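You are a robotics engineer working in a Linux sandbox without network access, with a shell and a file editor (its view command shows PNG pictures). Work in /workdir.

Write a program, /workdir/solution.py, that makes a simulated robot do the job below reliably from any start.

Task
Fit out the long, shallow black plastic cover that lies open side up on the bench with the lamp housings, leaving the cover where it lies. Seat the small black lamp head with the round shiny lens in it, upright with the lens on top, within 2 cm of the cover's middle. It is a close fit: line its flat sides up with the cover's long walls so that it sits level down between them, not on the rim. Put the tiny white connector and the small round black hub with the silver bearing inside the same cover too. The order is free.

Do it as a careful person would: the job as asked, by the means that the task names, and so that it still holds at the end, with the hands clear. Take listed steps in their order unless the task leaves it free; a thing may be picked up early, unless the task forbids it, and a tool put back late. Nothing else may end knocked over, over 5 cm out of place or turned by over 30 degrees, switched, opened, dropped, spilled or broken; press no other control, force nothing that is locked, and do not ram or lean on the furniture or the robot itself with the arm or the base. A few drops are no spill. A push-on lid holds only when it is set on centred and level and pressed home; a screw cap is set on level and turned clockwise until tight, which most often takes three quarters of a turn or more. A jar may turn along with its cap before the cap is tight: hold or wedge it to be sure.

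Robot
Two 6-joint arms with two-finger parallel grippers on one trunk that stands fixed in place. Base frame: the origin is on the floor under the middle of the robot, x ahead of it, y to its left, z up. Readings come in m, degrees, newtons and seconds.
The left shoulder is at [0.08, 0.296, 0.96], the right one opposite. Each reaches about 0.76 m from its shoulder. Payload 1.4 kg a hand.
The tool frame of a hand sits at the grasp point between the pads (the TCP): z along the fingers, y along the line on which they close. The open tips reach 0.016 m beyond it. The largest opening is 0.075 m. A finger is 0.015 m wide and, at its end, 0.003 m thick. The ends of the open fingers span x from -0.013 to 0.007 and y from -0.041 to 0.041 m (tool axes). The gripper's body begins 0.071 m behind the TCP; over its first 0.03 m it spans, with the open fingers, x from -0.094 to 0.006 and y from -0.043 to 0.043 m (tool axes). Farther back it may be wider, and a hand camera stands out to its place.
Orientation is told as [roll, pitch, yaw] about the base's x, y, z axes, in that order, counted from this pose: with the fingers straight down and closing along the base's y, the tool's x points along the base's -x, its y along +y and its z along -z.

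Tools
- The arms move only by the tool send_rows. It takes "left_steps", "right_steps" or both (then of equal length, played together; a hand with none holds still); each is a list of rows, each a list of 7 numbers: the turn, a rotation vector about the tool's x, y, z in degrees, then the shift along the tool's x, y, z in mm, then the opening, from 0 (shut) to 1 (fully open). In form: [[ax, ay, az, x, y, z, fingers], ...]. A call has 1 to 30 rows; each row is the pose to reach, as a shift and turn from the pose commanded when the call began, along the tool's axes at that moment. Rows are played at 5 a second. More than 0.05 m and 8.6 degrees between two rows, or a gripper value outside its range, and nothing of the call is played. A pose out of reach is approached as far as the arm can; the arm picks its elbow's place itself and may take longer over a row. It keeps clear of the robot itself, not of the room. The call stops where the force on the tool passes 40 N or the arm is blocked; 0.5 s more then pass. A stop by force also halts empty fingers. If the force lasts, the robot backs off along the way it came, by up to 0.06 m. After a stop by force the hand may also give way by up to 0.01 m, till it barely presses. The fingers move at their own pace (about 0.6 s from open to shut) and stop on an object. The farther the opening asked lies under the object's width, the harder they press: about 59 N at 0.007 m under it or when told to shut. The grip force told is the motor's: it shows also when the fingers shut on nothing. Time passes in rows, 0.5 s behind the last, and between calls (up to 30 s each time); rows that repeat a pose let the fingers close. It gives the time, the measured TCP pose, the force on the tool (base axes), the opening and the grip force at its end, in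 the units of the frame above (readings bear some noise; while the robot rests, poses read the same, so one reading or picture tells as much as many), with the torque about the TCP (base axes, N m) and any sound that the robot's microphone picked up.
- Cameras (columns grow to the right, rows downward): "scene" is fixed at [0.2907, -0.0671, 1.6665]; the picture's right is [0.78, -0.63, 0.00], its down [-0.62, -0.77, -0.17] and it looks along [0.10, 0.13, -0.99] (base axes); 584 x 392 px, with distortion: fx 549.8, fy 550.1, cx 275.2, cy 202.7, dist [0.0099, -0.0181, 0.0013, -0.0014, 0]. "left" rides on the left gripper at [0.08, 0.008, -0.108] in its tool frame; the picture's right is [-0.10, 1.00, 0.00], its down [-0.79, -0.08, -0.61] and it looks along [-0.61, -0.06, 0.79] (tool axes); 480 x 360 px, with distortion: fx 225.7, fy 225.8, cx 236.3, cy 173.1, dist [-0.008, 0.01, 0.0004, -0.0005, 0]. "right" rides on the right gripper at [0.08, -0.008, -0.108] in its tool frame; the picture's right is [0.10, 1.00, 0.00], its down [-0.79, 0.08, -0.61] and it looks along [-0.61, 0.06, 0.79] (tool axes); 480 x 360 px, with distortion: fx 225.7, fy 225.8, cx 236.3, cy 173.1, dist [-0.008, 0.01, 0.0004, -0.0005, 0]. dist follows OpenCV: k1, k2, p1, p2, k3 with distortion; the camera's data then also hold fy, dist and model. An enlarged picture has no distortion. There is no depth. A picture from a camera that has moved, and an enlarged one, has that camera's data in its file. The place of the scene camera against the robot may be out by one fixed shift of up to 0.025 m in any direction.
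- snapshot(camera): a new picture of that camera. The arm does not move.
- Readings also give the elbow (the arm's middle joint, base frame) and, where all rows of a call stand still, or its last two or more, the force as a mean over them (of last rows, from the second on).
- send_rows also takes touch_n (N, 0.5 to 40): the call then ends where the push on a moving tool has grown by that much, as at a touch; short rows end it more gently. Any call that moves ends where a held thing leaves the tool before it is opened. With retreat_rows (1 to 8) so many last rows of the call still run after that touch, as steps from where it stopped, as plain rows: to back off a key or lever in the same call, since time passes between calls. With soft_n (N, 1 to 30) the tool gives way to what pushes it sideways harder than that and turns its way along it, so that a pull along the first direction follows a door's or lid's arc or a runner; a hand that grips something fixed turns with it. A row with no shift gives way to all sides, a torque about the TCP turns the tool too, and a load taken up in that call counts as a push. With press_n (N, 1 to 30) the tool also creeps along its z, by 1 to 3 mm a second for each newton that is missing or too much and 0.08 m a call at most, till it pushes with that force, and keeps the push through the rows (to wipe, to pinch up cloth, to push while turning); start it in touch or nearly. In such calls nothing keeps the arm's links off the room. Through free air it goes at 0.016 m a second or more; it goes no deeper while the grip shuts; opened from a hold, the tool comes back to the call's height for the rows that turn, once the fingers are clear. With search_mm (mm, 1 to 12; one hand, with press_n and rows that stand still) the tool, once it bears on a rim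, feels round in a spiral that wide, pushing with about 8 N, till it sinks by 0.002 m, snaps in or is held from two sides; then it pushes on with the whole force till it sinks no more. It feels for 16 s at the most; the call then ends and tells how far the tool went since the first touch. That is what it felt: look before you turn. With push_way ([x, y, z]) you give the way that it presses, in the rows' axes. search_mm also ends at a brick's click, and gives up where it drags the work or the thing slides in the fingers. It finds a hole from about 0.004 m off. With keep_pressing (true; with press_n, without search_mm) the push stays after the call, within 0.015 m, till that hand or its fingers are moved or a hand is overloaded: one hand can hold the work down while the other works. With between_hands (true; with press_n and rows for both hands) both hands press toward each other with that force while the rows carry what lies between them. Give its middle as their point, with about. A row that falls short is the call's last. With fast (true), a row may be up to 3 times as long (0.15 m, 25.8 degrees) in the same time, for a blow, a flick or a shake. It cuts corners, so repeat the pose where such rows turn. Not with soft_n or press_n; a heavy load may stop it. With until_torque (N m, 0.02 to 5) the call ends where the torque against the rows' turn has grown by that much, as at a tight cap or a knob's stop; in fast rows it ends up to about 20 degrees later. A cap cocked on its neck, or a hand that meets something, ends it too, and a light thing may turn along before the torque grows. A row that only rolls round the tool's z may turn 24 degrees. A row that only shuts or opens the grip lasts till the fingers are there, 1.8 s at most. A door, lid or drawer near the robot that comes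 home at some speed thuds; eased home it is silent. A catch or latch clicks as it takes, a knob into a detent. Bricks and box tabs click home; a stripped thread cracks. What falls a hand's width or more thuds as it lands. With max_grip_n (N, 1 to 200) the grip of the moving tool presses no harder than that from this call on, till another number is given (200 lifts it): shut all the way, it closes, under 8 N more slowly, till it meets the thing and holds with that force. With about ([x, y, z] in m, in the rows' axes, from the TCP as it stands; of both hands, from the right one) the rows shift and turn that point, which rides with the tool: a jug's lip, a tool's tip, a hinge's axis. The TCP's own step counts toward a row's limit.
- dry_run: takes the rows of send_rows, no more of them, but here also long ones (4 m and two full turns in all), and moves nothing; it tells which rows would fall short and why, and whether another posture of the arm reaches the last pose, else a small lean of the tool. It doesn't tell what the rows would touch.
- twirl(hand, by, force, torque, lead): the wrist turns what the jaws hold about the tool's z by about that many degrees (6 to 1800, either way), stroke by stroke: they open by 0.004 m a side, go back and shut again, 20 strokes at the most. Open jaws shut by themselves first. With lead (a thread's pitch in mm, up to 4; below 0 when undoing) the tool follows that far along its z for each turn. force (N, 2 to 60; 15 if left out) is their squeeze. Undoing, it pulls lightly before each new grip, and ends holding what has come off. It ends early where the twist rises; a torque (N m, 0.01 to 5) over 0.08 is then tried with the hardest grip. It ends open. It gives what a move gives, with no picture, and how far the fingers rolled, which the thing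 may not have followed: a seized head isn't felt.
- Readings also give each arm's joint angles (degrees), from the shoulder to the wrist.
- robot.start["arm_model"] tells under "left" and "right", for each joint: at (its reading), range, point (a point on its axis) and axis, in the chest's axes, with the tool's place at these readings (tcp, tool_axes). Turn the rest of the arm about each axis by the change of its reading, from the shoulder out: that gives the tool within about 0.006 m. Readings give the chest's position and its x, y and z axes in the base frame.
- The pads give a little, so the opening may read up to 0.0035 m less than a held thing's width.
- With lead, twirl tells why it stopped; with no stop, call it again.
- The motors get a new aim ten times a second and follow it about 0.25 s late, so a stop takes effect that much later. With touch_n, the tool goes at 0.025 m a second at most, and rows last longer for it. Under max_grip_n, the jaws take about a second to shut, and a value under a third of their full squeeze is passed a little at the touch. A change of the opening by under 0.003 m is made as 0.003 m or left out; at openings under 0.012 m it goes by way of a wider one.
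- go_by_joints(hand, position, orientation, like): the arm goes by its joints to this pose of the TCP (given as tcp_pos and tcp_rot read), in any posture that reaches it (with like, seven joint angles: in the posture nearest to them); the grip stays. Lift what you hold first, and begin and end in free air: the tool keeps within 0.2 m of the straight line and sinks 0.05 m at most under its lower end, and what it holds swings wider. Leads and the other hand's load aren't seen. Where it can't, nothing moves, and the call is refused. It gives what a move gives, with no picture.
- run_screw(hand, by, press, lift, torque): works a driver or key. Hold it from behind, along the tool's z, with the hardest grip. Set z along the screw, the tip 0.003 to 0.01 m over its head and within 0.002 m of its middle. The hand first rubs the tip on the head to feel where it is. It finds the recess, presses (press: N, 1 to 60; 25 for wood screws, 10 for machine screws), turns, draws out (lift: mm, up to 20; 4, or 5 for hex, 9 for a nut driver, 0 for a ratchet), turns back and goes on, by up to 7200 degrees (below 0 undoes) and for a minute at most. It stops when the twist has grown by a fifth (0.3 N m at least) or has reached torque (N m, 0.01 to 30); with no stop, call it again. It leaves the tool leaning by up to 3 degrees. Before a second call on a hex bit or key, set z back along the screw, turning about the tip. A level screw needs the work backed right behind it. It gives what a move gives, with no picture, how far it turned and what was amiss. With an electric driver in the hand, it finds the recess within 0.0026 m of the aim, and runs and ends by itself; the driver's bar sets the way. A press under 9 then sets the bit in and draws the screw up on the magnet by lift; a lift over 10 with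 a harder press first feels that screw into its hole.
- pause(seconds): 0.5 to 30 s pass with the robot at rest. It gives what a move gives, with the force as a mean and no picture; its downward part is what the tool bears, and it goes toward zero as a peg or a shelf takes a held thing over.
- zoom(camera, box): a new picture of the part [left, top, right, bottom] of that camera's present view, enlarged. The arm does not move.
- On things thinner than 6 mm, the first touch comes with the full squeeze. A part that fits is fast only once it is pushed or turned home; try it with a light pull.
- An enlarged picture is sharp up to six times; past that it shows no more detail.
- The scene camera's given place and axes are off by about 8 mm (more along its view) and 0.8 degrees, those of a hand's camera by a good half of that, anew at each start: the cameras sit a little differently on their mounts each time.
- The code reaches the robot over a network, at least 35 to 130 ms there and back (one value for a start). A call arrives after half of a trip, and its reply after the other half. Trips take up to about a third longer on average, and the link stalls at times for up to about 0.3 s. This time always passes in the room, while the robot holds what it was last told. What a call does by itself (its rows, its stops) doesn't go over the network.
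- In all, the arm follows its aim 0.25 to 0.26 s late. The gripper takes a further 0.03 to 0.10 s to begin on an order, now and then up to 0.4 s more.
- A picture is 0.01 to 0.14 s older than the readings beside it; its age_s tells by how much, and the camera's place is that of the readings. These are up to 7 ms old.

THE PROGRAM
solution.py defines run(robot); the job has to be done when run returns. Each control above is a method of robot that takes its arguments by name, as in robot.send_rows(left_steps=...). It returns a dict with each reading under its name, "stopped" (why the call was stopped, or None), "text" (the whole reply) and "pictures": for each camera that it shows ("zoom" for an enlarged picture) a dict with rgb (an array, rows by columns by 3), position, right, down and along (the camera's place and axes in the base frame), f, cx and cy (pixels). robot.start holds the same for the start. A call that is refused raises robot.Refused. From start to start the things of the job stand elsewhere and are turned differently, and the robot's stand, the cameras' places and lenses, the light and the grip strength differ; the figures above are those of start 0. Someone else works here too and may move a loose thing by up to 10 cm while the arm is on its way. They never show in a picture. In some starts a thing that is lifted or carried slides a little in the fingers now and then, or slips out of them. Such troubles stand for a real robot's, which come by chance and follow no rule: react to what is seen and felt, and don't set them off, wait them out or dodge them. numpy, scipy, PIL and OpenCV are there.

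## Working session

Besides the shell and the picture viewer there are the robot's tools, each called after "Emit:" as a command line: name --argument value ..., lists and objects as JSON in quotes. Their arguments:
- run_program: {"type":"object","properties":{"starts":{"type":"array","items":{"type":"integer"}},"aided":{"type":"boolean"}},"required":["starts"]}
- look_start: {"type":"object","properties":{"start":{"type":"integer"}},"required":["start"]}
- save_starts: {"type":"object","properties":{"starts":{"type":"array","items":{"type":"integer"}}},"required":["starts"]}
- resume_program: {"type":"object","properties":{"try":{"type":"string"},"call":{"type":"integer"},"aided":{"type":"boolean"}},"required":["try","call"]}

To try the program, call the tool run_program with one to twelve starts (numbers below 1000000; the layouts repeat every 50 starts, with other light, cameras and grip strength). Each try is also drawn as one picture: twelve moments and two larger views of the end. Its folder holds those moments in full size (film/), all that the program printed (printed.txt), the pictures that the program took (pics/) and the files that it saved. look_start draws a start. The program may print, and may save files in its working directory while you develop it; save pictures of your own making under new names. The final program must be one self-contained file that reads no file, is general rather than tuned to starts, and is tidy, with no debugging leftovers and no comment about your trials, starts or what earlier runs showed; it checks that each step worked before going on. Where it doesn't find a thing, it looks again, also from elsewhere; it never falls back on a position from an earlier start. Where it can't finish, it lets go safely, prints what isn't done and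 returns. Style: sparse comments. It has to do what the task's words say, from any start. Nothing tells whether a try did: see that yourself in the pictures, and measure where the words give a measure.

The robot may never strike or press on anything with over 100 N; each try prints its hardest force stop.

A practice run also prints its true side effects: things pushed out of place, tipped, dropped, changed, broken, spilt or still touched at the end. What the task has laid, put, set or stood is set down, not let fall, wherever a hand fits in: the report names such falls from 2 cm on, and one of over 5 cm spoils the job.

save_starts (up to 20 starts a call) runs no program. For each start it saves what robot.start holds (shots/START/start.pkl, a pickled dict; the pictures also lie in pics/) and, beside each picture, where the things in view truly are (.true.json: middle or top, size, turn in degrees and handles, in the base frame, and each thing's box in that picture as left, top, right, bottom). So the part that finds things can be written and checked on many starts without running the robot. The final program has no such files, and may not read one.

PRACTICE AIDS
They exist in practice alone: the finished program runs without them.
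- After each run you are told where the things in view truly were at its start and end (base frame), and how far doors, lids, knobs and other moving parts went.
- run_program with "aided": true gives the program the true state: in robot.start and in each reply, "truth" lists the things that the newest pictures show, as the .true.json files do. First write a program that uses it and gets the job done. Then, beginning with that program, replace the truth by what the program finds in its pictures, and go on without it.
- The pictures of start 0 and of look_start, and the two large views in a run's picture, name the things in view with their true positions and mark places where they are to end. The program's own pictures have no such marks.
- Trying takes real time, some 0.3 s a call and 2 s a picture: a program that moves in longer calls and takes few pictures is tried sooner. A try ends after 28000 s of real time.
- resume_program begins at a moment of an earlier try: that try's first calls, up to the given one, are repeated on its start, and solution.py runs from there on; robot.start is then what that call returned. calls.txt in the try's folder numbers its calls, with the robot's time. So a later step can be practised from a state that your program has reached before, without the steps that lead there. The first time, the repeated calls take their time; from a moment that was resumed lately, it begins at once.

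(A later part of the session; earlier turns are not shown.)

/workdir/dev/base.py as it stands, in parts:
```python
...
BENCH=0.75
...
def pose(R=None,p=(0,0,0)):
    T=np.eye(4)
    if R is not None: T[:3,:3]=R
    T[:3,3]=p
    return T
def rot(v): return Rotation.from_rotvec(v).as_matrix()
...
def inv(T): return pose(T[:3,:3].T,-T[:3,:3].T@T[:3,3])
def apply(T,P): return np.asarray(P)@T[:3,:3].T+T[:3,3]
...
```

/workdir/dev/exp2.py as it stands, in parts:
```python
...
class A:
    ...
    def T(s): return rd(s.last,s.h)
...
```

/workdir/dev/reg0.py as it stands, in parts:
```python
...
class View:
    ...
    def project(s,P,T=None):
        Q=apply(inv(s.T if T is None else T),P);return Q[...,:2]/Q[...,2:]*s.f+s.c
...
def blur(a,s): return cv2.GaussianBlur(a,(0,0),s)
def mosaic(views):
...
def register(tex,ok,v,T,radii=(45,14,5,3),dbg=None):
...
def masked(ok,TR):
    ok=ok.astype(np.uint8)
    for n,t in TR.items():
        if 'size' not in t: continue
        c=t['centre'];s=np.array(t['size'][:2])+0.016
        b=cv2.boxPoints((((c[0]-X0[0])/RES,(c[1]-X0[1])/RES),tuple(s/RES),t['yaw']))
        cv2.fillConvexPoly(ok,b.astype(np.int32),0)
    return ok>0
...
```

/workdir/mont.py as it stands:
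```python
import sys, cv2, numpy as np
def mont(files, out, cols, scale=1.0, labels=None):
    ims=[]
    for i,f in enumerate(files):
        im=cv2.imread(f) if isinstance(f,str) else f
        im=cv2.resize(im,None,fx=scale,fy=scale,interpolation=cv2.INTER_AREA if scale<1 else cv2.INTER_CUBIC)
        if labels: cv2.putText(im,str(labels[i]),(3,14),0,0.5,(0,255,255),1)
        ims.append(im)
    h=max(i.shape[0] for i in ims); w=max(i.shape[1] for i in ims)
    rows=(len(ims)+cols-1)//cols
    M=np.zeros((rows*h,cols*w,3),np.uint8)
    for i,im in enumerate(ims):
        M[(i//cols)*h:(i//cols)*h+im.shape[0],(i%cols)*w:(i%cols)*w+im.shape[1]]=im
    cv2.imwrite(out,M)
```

View /workdir/v/m1.png

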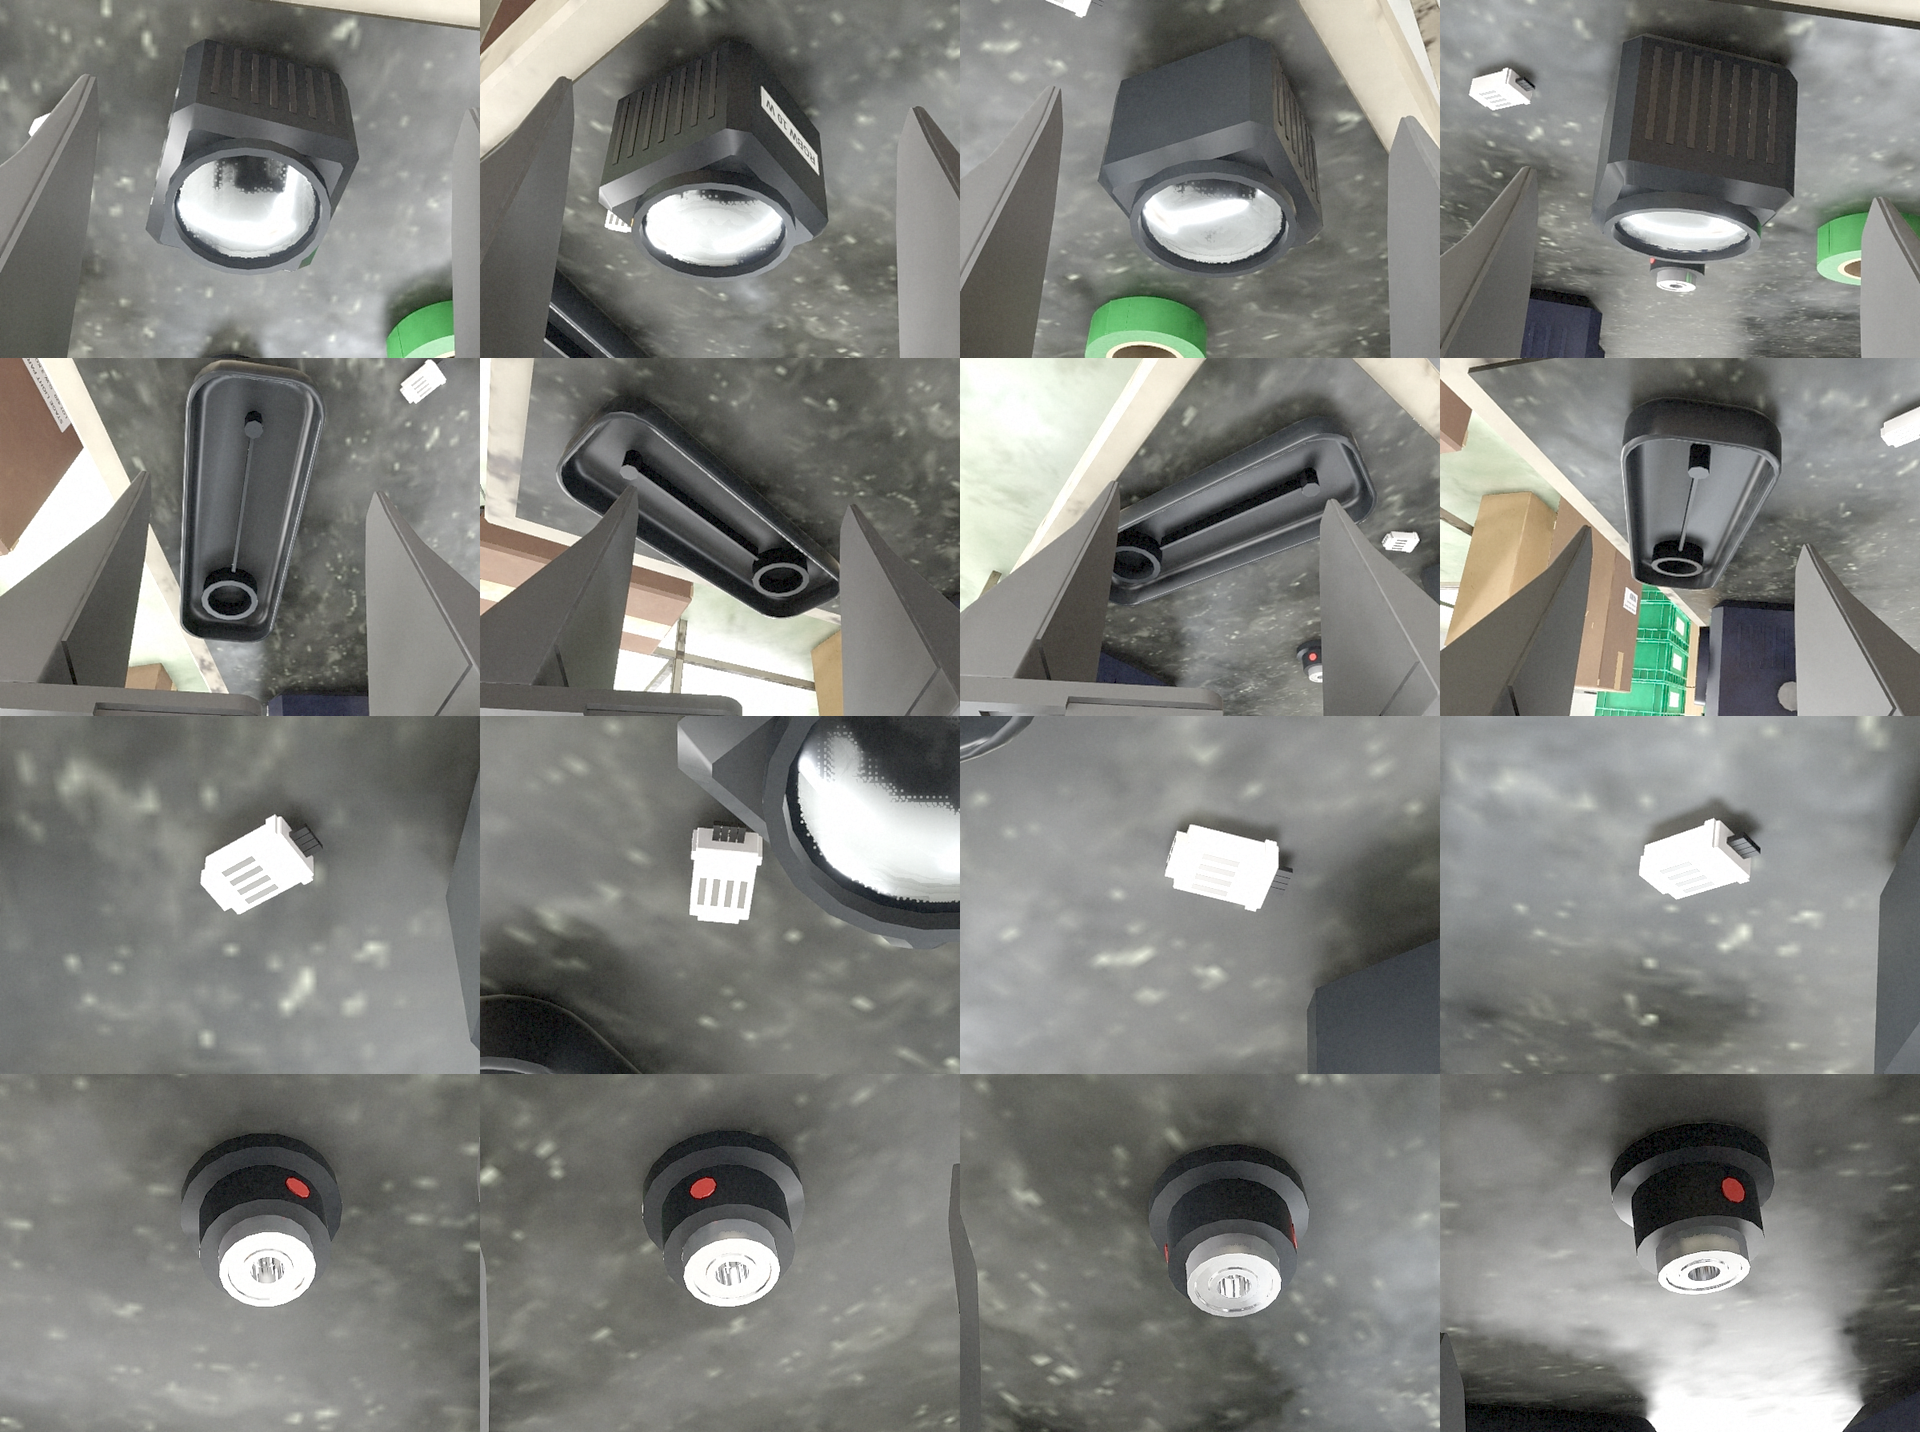

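```bash
cd /workdir; python -c "
from mont import *
import pickle
L=pickle.load(open(f'runs/006_start8/log.pkl','rb'))
Z=[L[i] for i in (39,41,43,55,63,65,67,69)]
print([l.get('open') for l in Z])
mont([(255*(l['pic']['rgb'][:,:,::-1]/255.)**0.7).astype(np.uint8) for l in Z],'v/m1.png',4,1.0)
"
```

```text
[0.0749, 0.038, 0.0, 0.0749, None, None, None, None]
```

View /workdir/v/m1.png

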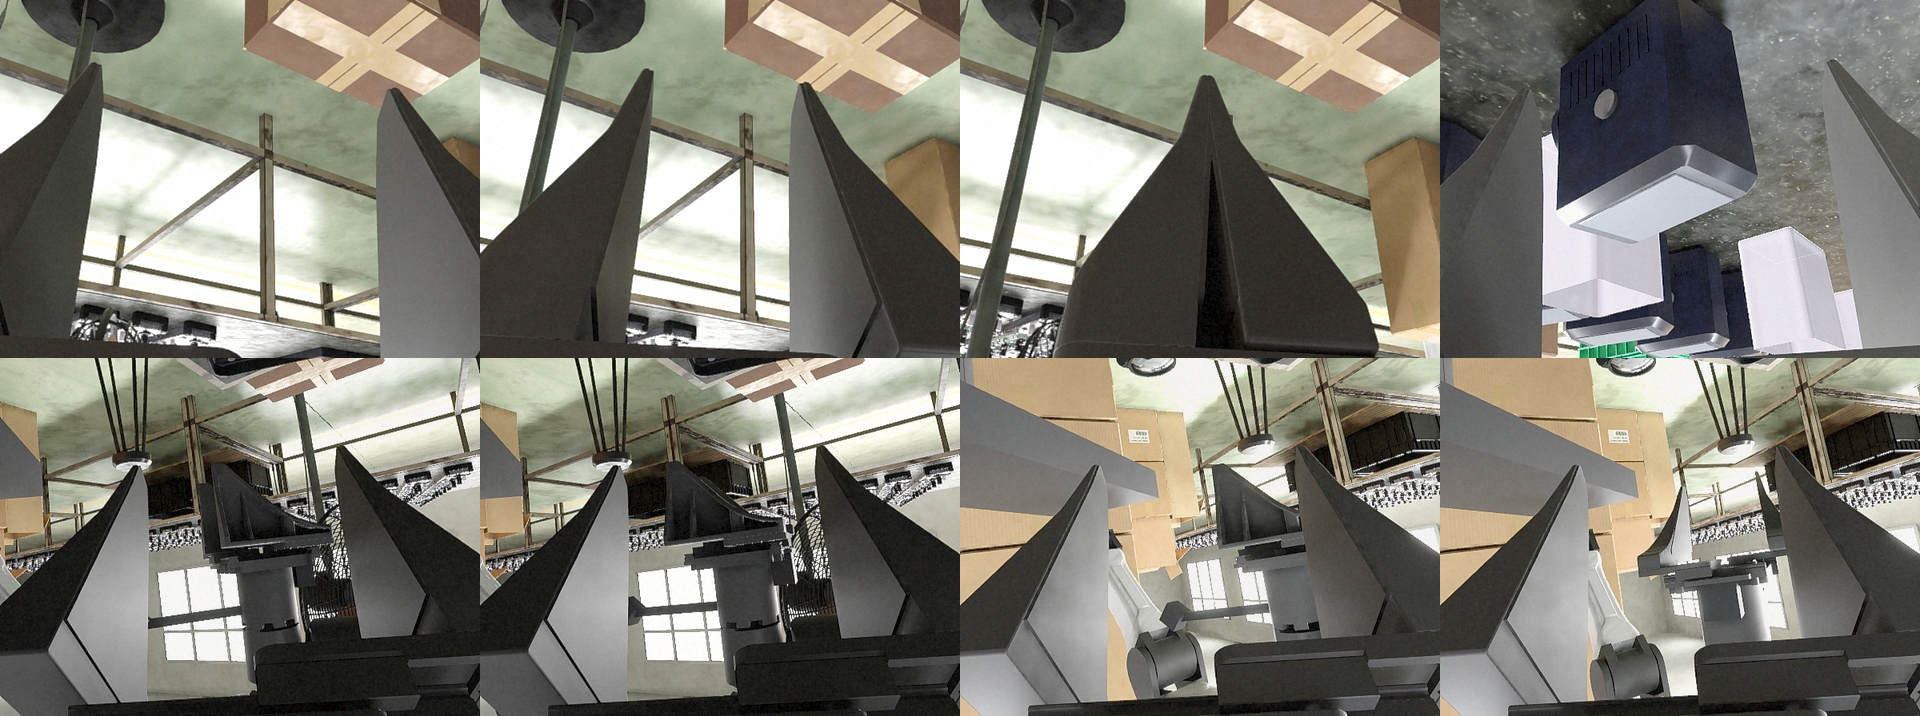

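```bash
cd /workdir/dev; cat > mod0.py <<'E'
from reg0 import *
from scipy.spatial import ConvexHull
from scipy.optimize import minimize
def disc(r,x=0,n=20):
    a=np.arange(n)*2*np.pi/n;return np.c_[x+r*np.cos(a),r*np.sin(a)]
def octagon(h,c): return np.array([(h,h-c),(h-c,h),(c-h,h),(-h,h-c),(-h,c-h),(c-h,-h),(h-c,-h),(h,c-h)],float)
def rounded(a,b,r,n=4):
    return np.array([(sx*(a-r)+r*np.cos(t),sy*(b-r)+r*np.sin(t)) for k,(sx,sy) in enumerate([(1,1),(-1,1),(-1,-1),(1,-1)]) for t in (k+np.linspace(0,1,n))*np.pi/2])
def lift(o,z): return np.c_[o,np.full(len(o),z)]
def loop(o,z):
    P=lift(o,z);return list(zip(P,np.roll(P,-1,0)))
def posts(o,z0,z1,o1=None): return list(zip(lift(o,z0),lift(o if o1 is None else o1,z1)))
def prism(o,z0,z1,o1=None): return np.r_[lift(o,z0),lift(o if o1 is None else o1,z1)]
class Shape:
    def __init__(s,edges,solids,piece=14):
        seg=[]
        for a,b in edges:
            n=max(1,int(round(np.linalg.norm(b-a)/piece)));t=np.linspace(0,1,n+1)
            seg+=[(a+(b-a)*u,a+(b-a)*w) for u,w in zip(t,t[1:])]
        s.seg=np.array(seg)/1000
        s.solids=[np.unique(ConvexHull(P/1000).equations.round(6),axis=0) for P in solids]
    def hidden(s,P,eye):
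        d=eye-P;d/=np.linalg.norm(d,axis=-1,keepdims=True);out=np.zeros(len(P),bool)
        for E in s.solids:
            a=P@E[:,:3].T+E[:,3]+0.0002;b=d@E[:,:3].T
            t=-a/np.where(abs(b)<1e-9,1e-9,b)
            out|=np.maximum(np.where(b<0,t,0).max(1),0.0005)<np.where(b>=0,t,9).min(1)
        return out
def grad(v,sig):
    g=blur(v.g,sig);return cv2.merge([cv2.Sobel(g,cv2.CV_32F,1,0,scale=sig/8),cv2.Sobel(g,cv2.CV_32F,0,1,scale=sig/8)])
def score(v,Gd,seg,T,g0=0.04):
    uv=v.project(apply(T,seg));d=uv[:,1]-uv[:,0];L=np.linalg.norm(d,axis=1)+1e-6
    t=(np.arange(8)+.5)/8;P=(uv[:,:1]+d[:,None]*t[:,None]).astype(np.float32)
    from scipy.ndimage import map_coordinates as mc
    gx=mc(Gd[...,0],[P[...,1],P[...,0]],order=1).mean(1);gy=mc(Gd[...,1],[P[...,1],P[...,0]],order=1).mean(1)
    e=np.abs(gx*d[:,1]-gy*d[:,0])/L;w=np.linalg.norm(seg[:,1]-seg[:,0],axis=1)
    return (w*e/(e+g0)).sum()/w.sum()
def lamp(h=28,c=5,z0=2,z1=43,h2=24,c2=5,z2=50,r=25,r2=22,z3=56):
    o=octagon(h,c);o2=octagon(h2,c2)
    return Shape(loop(o,z0)+loop(o,z1)+posts(o,z0,z1)+loop(o2,z2)+loop(disc(r),z3)+loop(disc(r2),z3),[prism(o,z0,z1),prism(o,z1,z2,o2),prism(disc(r),z2,z3)])
def cover(a=100,b=35,r=18,t=2.5,z=22,rx=62,ro=18,ri=14.5,rz=16,px=-68,pr=4.5,pz=16,r0=-64,r1=40,hz=12):
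    o=rounded(a,b,r);i=rounded(a-t,b-t,r-t)
    walls=[prism(np.array([o[k],o[k-1],i[k-1],i[k]]),0,z) for k in range(len(o))]
    return Shape(loop(o,z)+loop(i,z)+loop(disc(ro,rx,14),rz)+loop(disc(ri,rx,14),rz)+loop(disc(pr,px,8),pz)+[(np.array([r0,0,hz]),np.array([r1,0,hz]))],walls)
def hub(r0=20,z0=5,r1=15,z1=22,r2=11,z2=29,r3=4):
    return Shape(loop(disc(r0),0)+loop(disc(r0),z0)+loop(disc(r1),z0)+loop(disc(r1),z1)+loop(disc(r2),z1)+loop(disc(r2),z2)+loop(disc(r3,0,8),z2),[prism(disc(r0),0,z0),prism(disc(r1),z0,z1),prism(disc(r2),z1,z2)])
def flat(x,y,yaw,z=BENCH): return pose(rot([0,0,yaw]),[x,y,z])
def draw(v,seg,T,sc=1):
    im=(255*(v.rgb[:,:,::-1]/255.)**0.6).astype(np.uint8).copy();im=cv2.resize(im,None,fx=sc,fy=sc,interpolation=cv2.INTER_CUBIC)
    for a,b in (v.project(apply(T,seg))+.5)*sc-.5:
        for t in (0,.33,.66): cv2.circle(im,tuple(((a+(b-a)*t)*8).astype(int)),6,(0,0,255),-1,cv2.LINE_AA,3)
    return im
def views(s):
    import os
    fn=f'views{s}.pkl'
    if os.path.exists(fn): return pickle.load(open(fn,'rb'))
    L=pickle.load(open(f'../runs/006_start{s}/log.pkl','rb'));TR=L[0]['truth']
    tex,ok=mosaic([View(l['pic']) for l in L if l['tag']=='tile']);ok=masked(ok,TR)
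    out={}
    for k,l in enumerate(L):
        if l['tag'].startswith('zoom') and l['tag'][5:] in TR:
            v=View(l['pic'])
            if l['cam']!='scene':
                v0=View(L[k-1]['pic']);T,n,e=register(tex,ok,v0,v0.T)
                if T is None or n<60: continue
                v.T=T
            out.setdefault(l['tag'][5:],[]).append(v)
    pickle.dump((out,TR),open(fn,'wb'));return out,TR
E
cat > mod1.py <<'E'
from mod0 import *
import inspect,sys
sys.path.append('..')
from mont import mont
np.set_printoptions(suppress=True,precision=2,linewidth=150)
ims=[]
for s in (8,11):
    V,TR=views(s)
    for name,fn in (('black yoke cover',cover),('lamp head',lamp),('red-dot spindle hub',hub)):
        vs=V[name];par={k:p.default for k,p in inspect.signature(fn).parameters.items()}
        t=TR[name];sh=fn();x=np.array([*t['centre'][:2],np.radians(t['yaw'])])
        def vis(sh,v,x): return ~sh.hidden(sh.seg.mean(1),apply(inv(flat(*x)),v.T[:3,3]))
        Gd=grad(vs[0],2.5);seg=sh.seg[vis(sh,vs[0],x)]
        x=max((x+[a,b,c] for a in np.arange(-.026,.026,.002) for b in np.arange(-.026,.026,.002) for c in ((0,np.pi) if fn is cover else (0,))),key=lambda x:score(vs[0],Gd,seg,flat(*x)))
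        p=np.r_[x[0]*1000,x[1]*1000,x[2]*57.3,list(par.values())]
        X=lambda p:(p[0]/1000,p[1]/1000,p[2]/57.3)
        for sig in (2.5,1.3):
            Gs=[grad(v,sig) for v in vs];sh=fn(*p[3:]);M=[vis(sh,v,X(p)) for v in vs];n=len(sh.seg)
            def tot(p):
                sh=fn(*p[3:])
                Ms=M if len(sh.seg)==n else [vis(sh,v,X(p)) for v in vs]
                return np.mean([score(v,g,sh.seg[m],flat(*X(p))) for v,g,m in zip(vs,Gs,Ms)])
            for it in range(2):
                for k in range(len(p)):
                    st=np.array([-4,-3,-2,-1,-.5,0,.5,1,2,3,4])*(1 if sig>2 else .3)
                    cand=[p+np.eye(len(p))[k]*d for d in st]
                    def safe(p):
                        try: return tot(p)
                        except Exception: return 0
                    p=max(cand,key=safe)
        print(s,name,len(vs),'%.3f'%tot(p),p[:3],t['centre'],t['yaw'],{k:round(float(a),1) for k,a in zip(par,p[3:])})
        sh=fn(*p[3:])
        if s==8: ims+=[draw(v,sh.seg[vis(sh,v,X(p))],flat(*X(p)))[:360,:480] for v in vs[1:5]]
mont(ims,'../v/m1.png',4)
E
time python mod1.py
```

```text
8 black yoke cover 5 0.773 [522.4 -75.5  25. ] [0.527, -0.082, 0.761] 25.0 {'a': 96.8, 'b': 32.0, 'r': 21.6, 't': -0.2, 'z': 22.3, 'rx': 60.2, 'ro': 17.5, 'ri': 17.5, 'rz': 15.3, 'px': -65.2, 'pr': 4.6, 'pz': 17.2, 'r0': -58.4, 'r1': 35.9, 'hz': 11.6}
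8 lamp head 5 0.668 [ 346.65   -4.5  -143.66] [0.344, -0.009, 0.778] -144.0 {'h': 27.1, 'c': 4.7, 'z0': 3.9, 'z1': 43.9, 'h2': 18.1, 'c2': 7.9, 'z2': 50.4, 'r': 20.1, 'r2': 20.1, 'z3': 50.7}
8 red-dot spindle hub 5 0.758 [446.   107.65  23.9 ] [0.446, 0.105, 0.761] 25.0 {'r0': 19.5, 'z0': 7.3, 'r1': 15.0, 'z1': 21.5, 'r2': 10.8, 'z2': 28.0, 'r3': 0.0}
11 black yoke cover 5 0.726 [514.6  -80.65 136.41] [0.513, -0.084, 0.761] 136.0 {'a': 97.1, 'b': 32.8, 'r': 21.3, 't': -0.0, 'z': 18.7, 'rx': 56.4, 'ro': 17.9, 'ri': 17.9, 'rz': 12.5, 'px': -67.2, 'pr': 0.4, 'pz': 8.2, 'r0': -73.8, 'r1': 37.5, 'hz': 10.8}
11 lamp head 4 0.763 [432.8   79.65  56.35] [0.431, 0.083, 0.778] 56.0 {'h': 27.2, 'c': 4.7, 'z0': 4.2, 'z1': 44.0, 'h2': 18.9, 'c2': 9.7, 'z2': 50.3, 'r': 20.3, 'r2': 20.3, 'z3': 50.2}
11 red-dot spindle hub 5 0.697 [504.    55.    41.25] [0.503, 0.056, 0.761] 37.0 {'r0': 19.4, 'z0': 7.7, 'r1': 15.0, 'z1': 21.9, 'r2': 10.8, 'z2': 28.2, 'r3': 0.0}
real	2m17.584s
user	1m55.139s
sys	0m2.155s
```

View /workdir/v/m1.png

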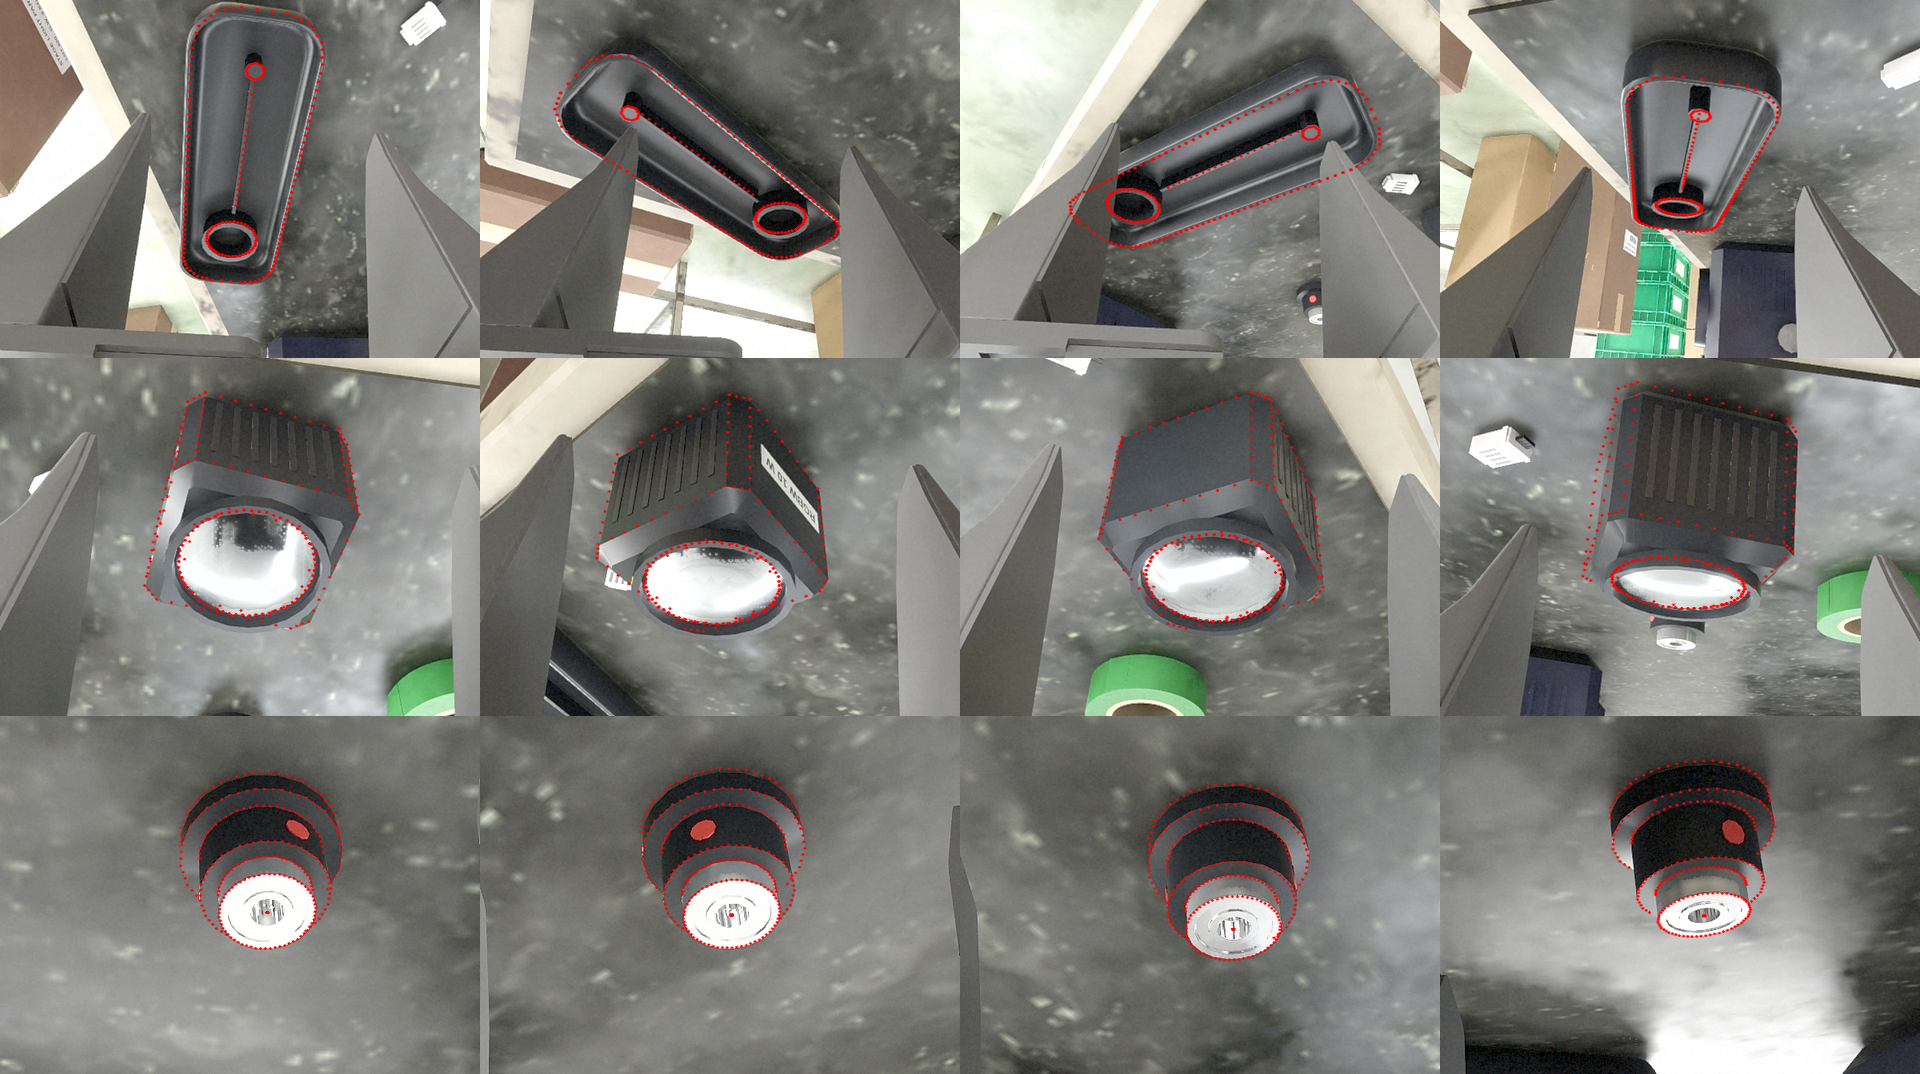

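```bash
cd /workdir/dev; cat > mod2.py <<'E'
from mod0 import *
import sys
ims=[]
for s,x,idx in ((8,(.5224,-.0755,25.),(0,1)),(11,(.5146,-.08065,136.41),(0,1))):
    V,TR=views(s)
    for i in idx:
        v=V['black yoke cover'][i];k=0.979;px=7
        T=flat(x[0],x[1],np.radians(x[2]))
        u,w=np.meshgrid((np.arange(230*px)/px-115)/1000,(np.arange(84*px)/px-42)/1000)
        uv=v.project(apply(T,k*np.stack([u,w,u*0+0.022],-1))).astype(np.float32)
        im=cv2.remap(v.rgb[:,:,::-1],uv[...,0],uv[...,1],cv2.INTER_CUBIC)
        im=np.clip(255*(im/np.percentile(im[100:-100,100:-100],99))**0.8,0,255).astype(np.uint8)
        for a in range(-110,111,10):
            cv2.line(im,((a+115)*px,0),((a+115)*px,12),(0,255,255));cv2.putText(im,str(a),((a+115)*px-10,24),0,.4,(0,255,255))
            cv2.line(im,((a+115)*px,42*px-4),((a+115)*px,42*px+4),(0,255,255))
        for b in range(-40,41,5):
            for a in (-112,0,108): cv2.line(im,((a+115)*px,(b+42)*px),((a+115)*px+8,(b+42)*px),(0,255,255))
        print(s,i,np.round(apply(inv(T),v.T[:3,3])*1000))
        ims.append(im)
cv2.imwrite('../v/m1.png',np.vstack(ims[:3]))
E
python mod2.py
```

```text
8 0 [-62.  20. 887.]
8 1 [-154.  -11.  221.]
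11 0 [ 153. -281.  941.]
11 1 [ 52. 151. 222.]
```

View /workdir/v/m1.png

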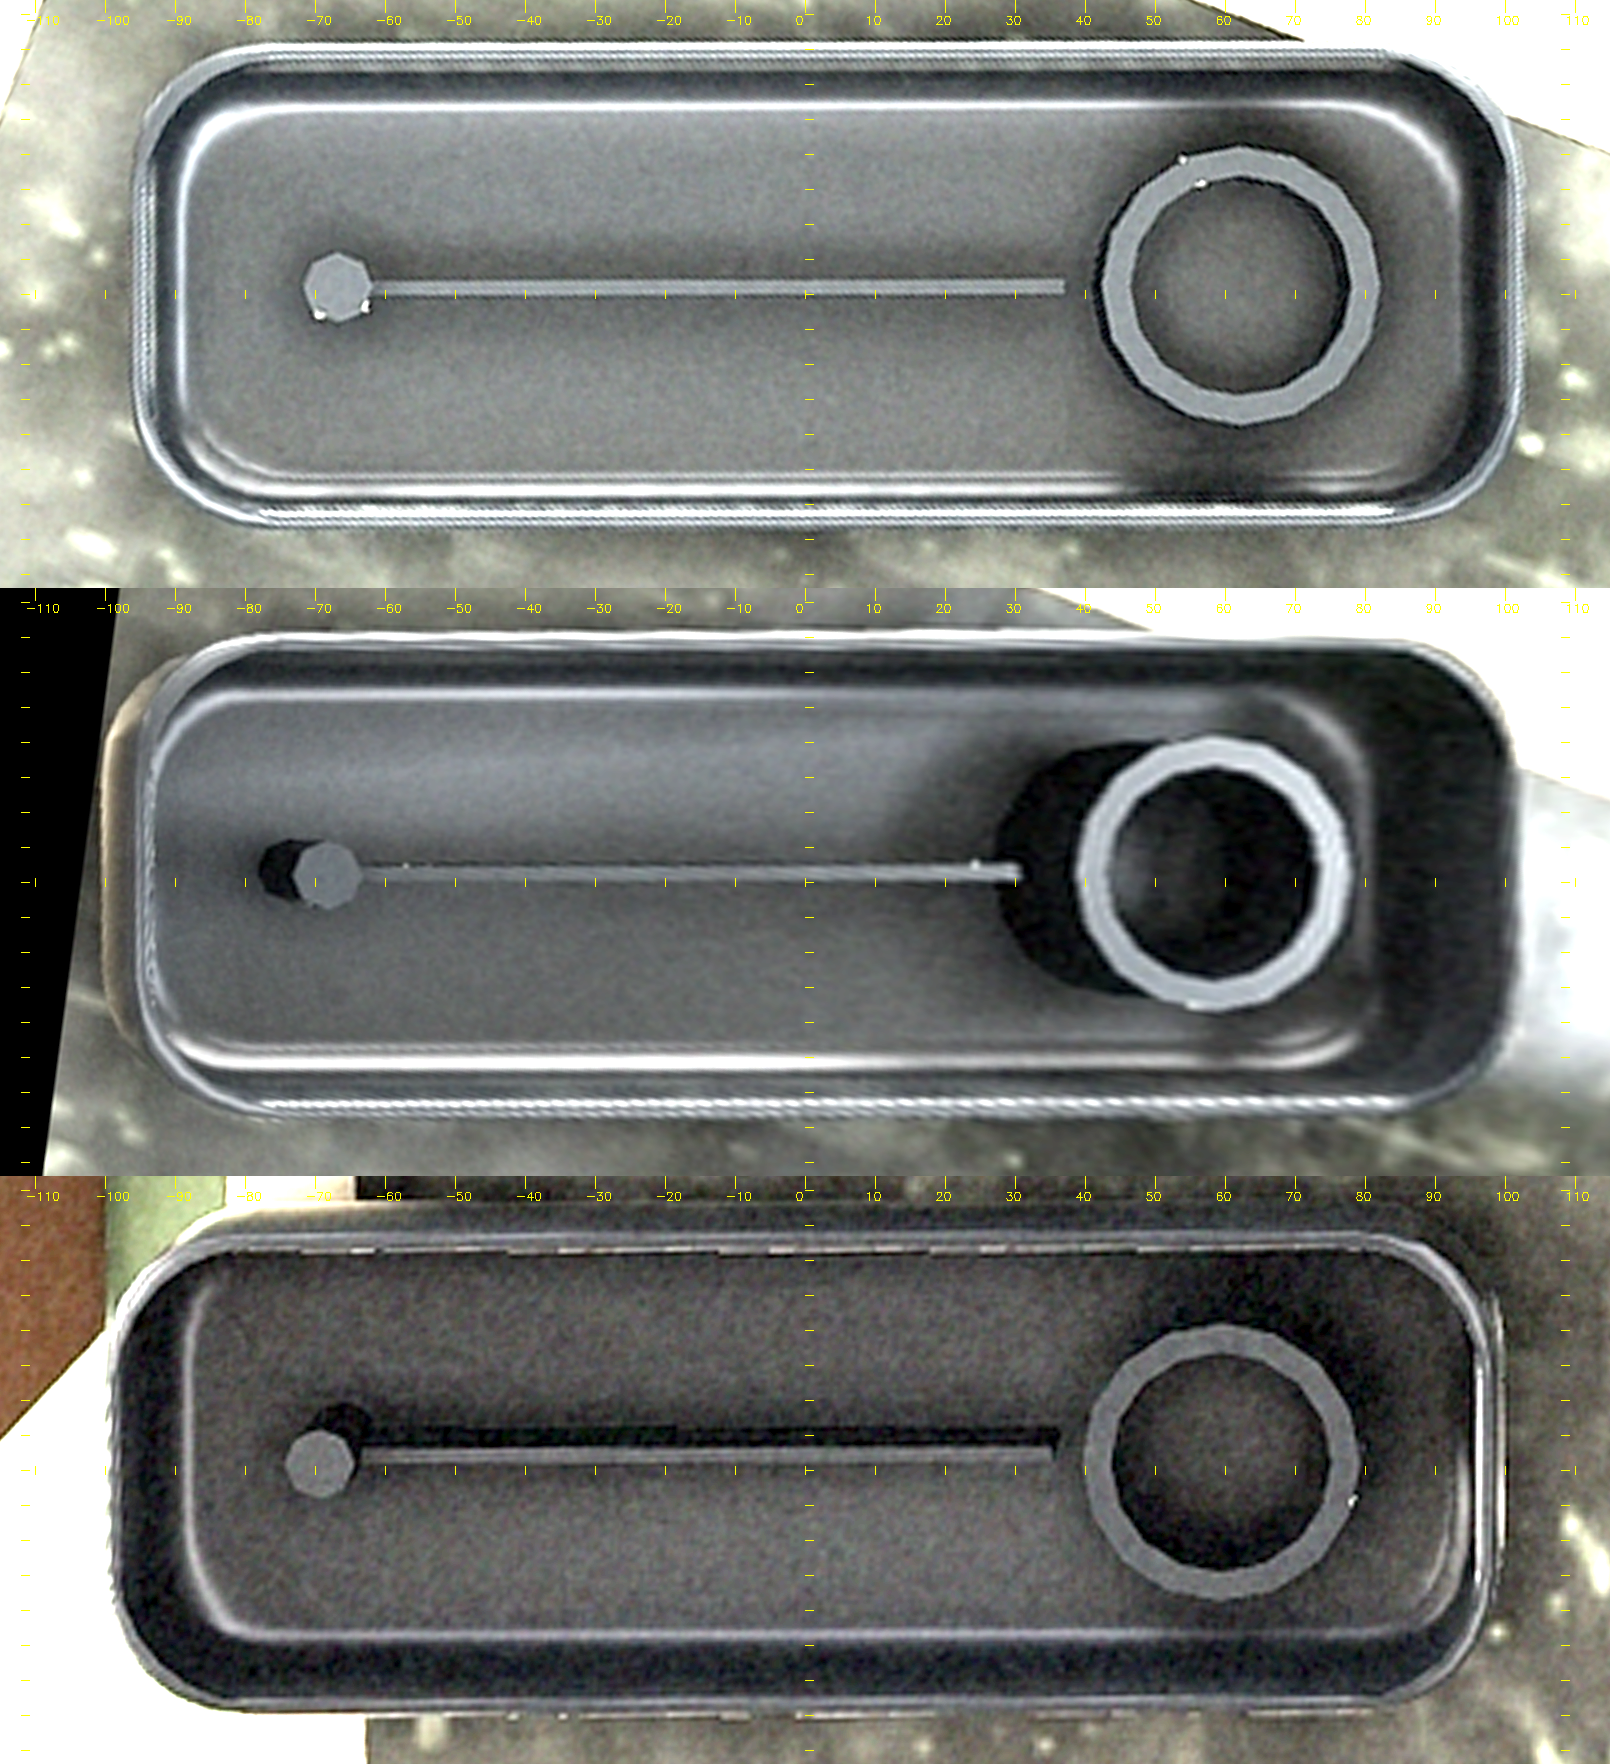

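```bash
cd /workdir/dev; cat > fing0.py <<'E'
from mod0 import *
np.set_printoptions(suppress=True,precision=2,linewidth=150)
L=pickle.load(open(f'../runs/006_start8/log.pkl','rb'))
# pixel convention
s=View(L[0]['pic'])
for l in (L[1],L[5],L[9]):
    t=View(l['pic']);k=t.f/s.f
    up=cv2.warpAffine(s.g,np.array([[k,0,t.c[0]-k*s.c[0]],[0,k,t.c[1]-k*s.c[1]]]),t.g.shape[::-1],flags=cv2.INTER_CUBIC,borderMode=cv2.BORDER_REPLICATE)
    W=np.eye(2,3,dtype=np.float32);_,W=cv2.findTransformECC(blur(up,1)-blur(up,8),blur(t.g,2)-blur(t.g,8),W,cv2.MOTION_TRANSLATION)
    print(k,W[:,2],t.g.shape,np.percentile(t.g-up,[10,50,90]))
ims=[]
for i in (39,41,43):
    v=View(L[i]['pic']);M=inv(L[i]['T'])@v.T;o=L[i]['open'];print(o,M[:3,3]*1000)
    v.T=M;px=8
    y,z=np.meshgrid(np.arange(-75*px,75*px)/px/1000,(25-np.arange(90*px)/px)/1000)
    uv=v.project(np.stack([y*0+0.006,y,z],-1)).astype(np.float32)
    im=cv2.remap((255*(v.rgb[:,:,::-1]/255.)**.5).astype(np.uint8),uv[...,0],uv[...,1],cv2.INTER_CUBIC)
    for a in range(-70,71,10):
        for b in range(20,-61,-10): cv2.circle(im,((a+75)*px,(25-b)*px),2,(0,0,255),-1)
    ims.append(im if i==39 else im[:,300:900])
cv2.imwrite('../v/m1.png',np.vstack([ims[0],np.hstack(ims[1:])]))
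E
python fing0.py
```

```text
2.795352629433347 [0.79 0.37] (391, 584) [0.01 0.05 0.09]
2.7969832857725234 [0.69 0.48] (391, 584) [0.25 0.36 0.44]
2.7969832857725234 [1.06 0.49] (391, 584) [0.23 0.34 0.46]
0.0749 [  79.84   -8.22 -108.23]
0.038 [  79.96   -8.16 -108.27]
0.0 [  79.77   -8.16 -108.41]
```

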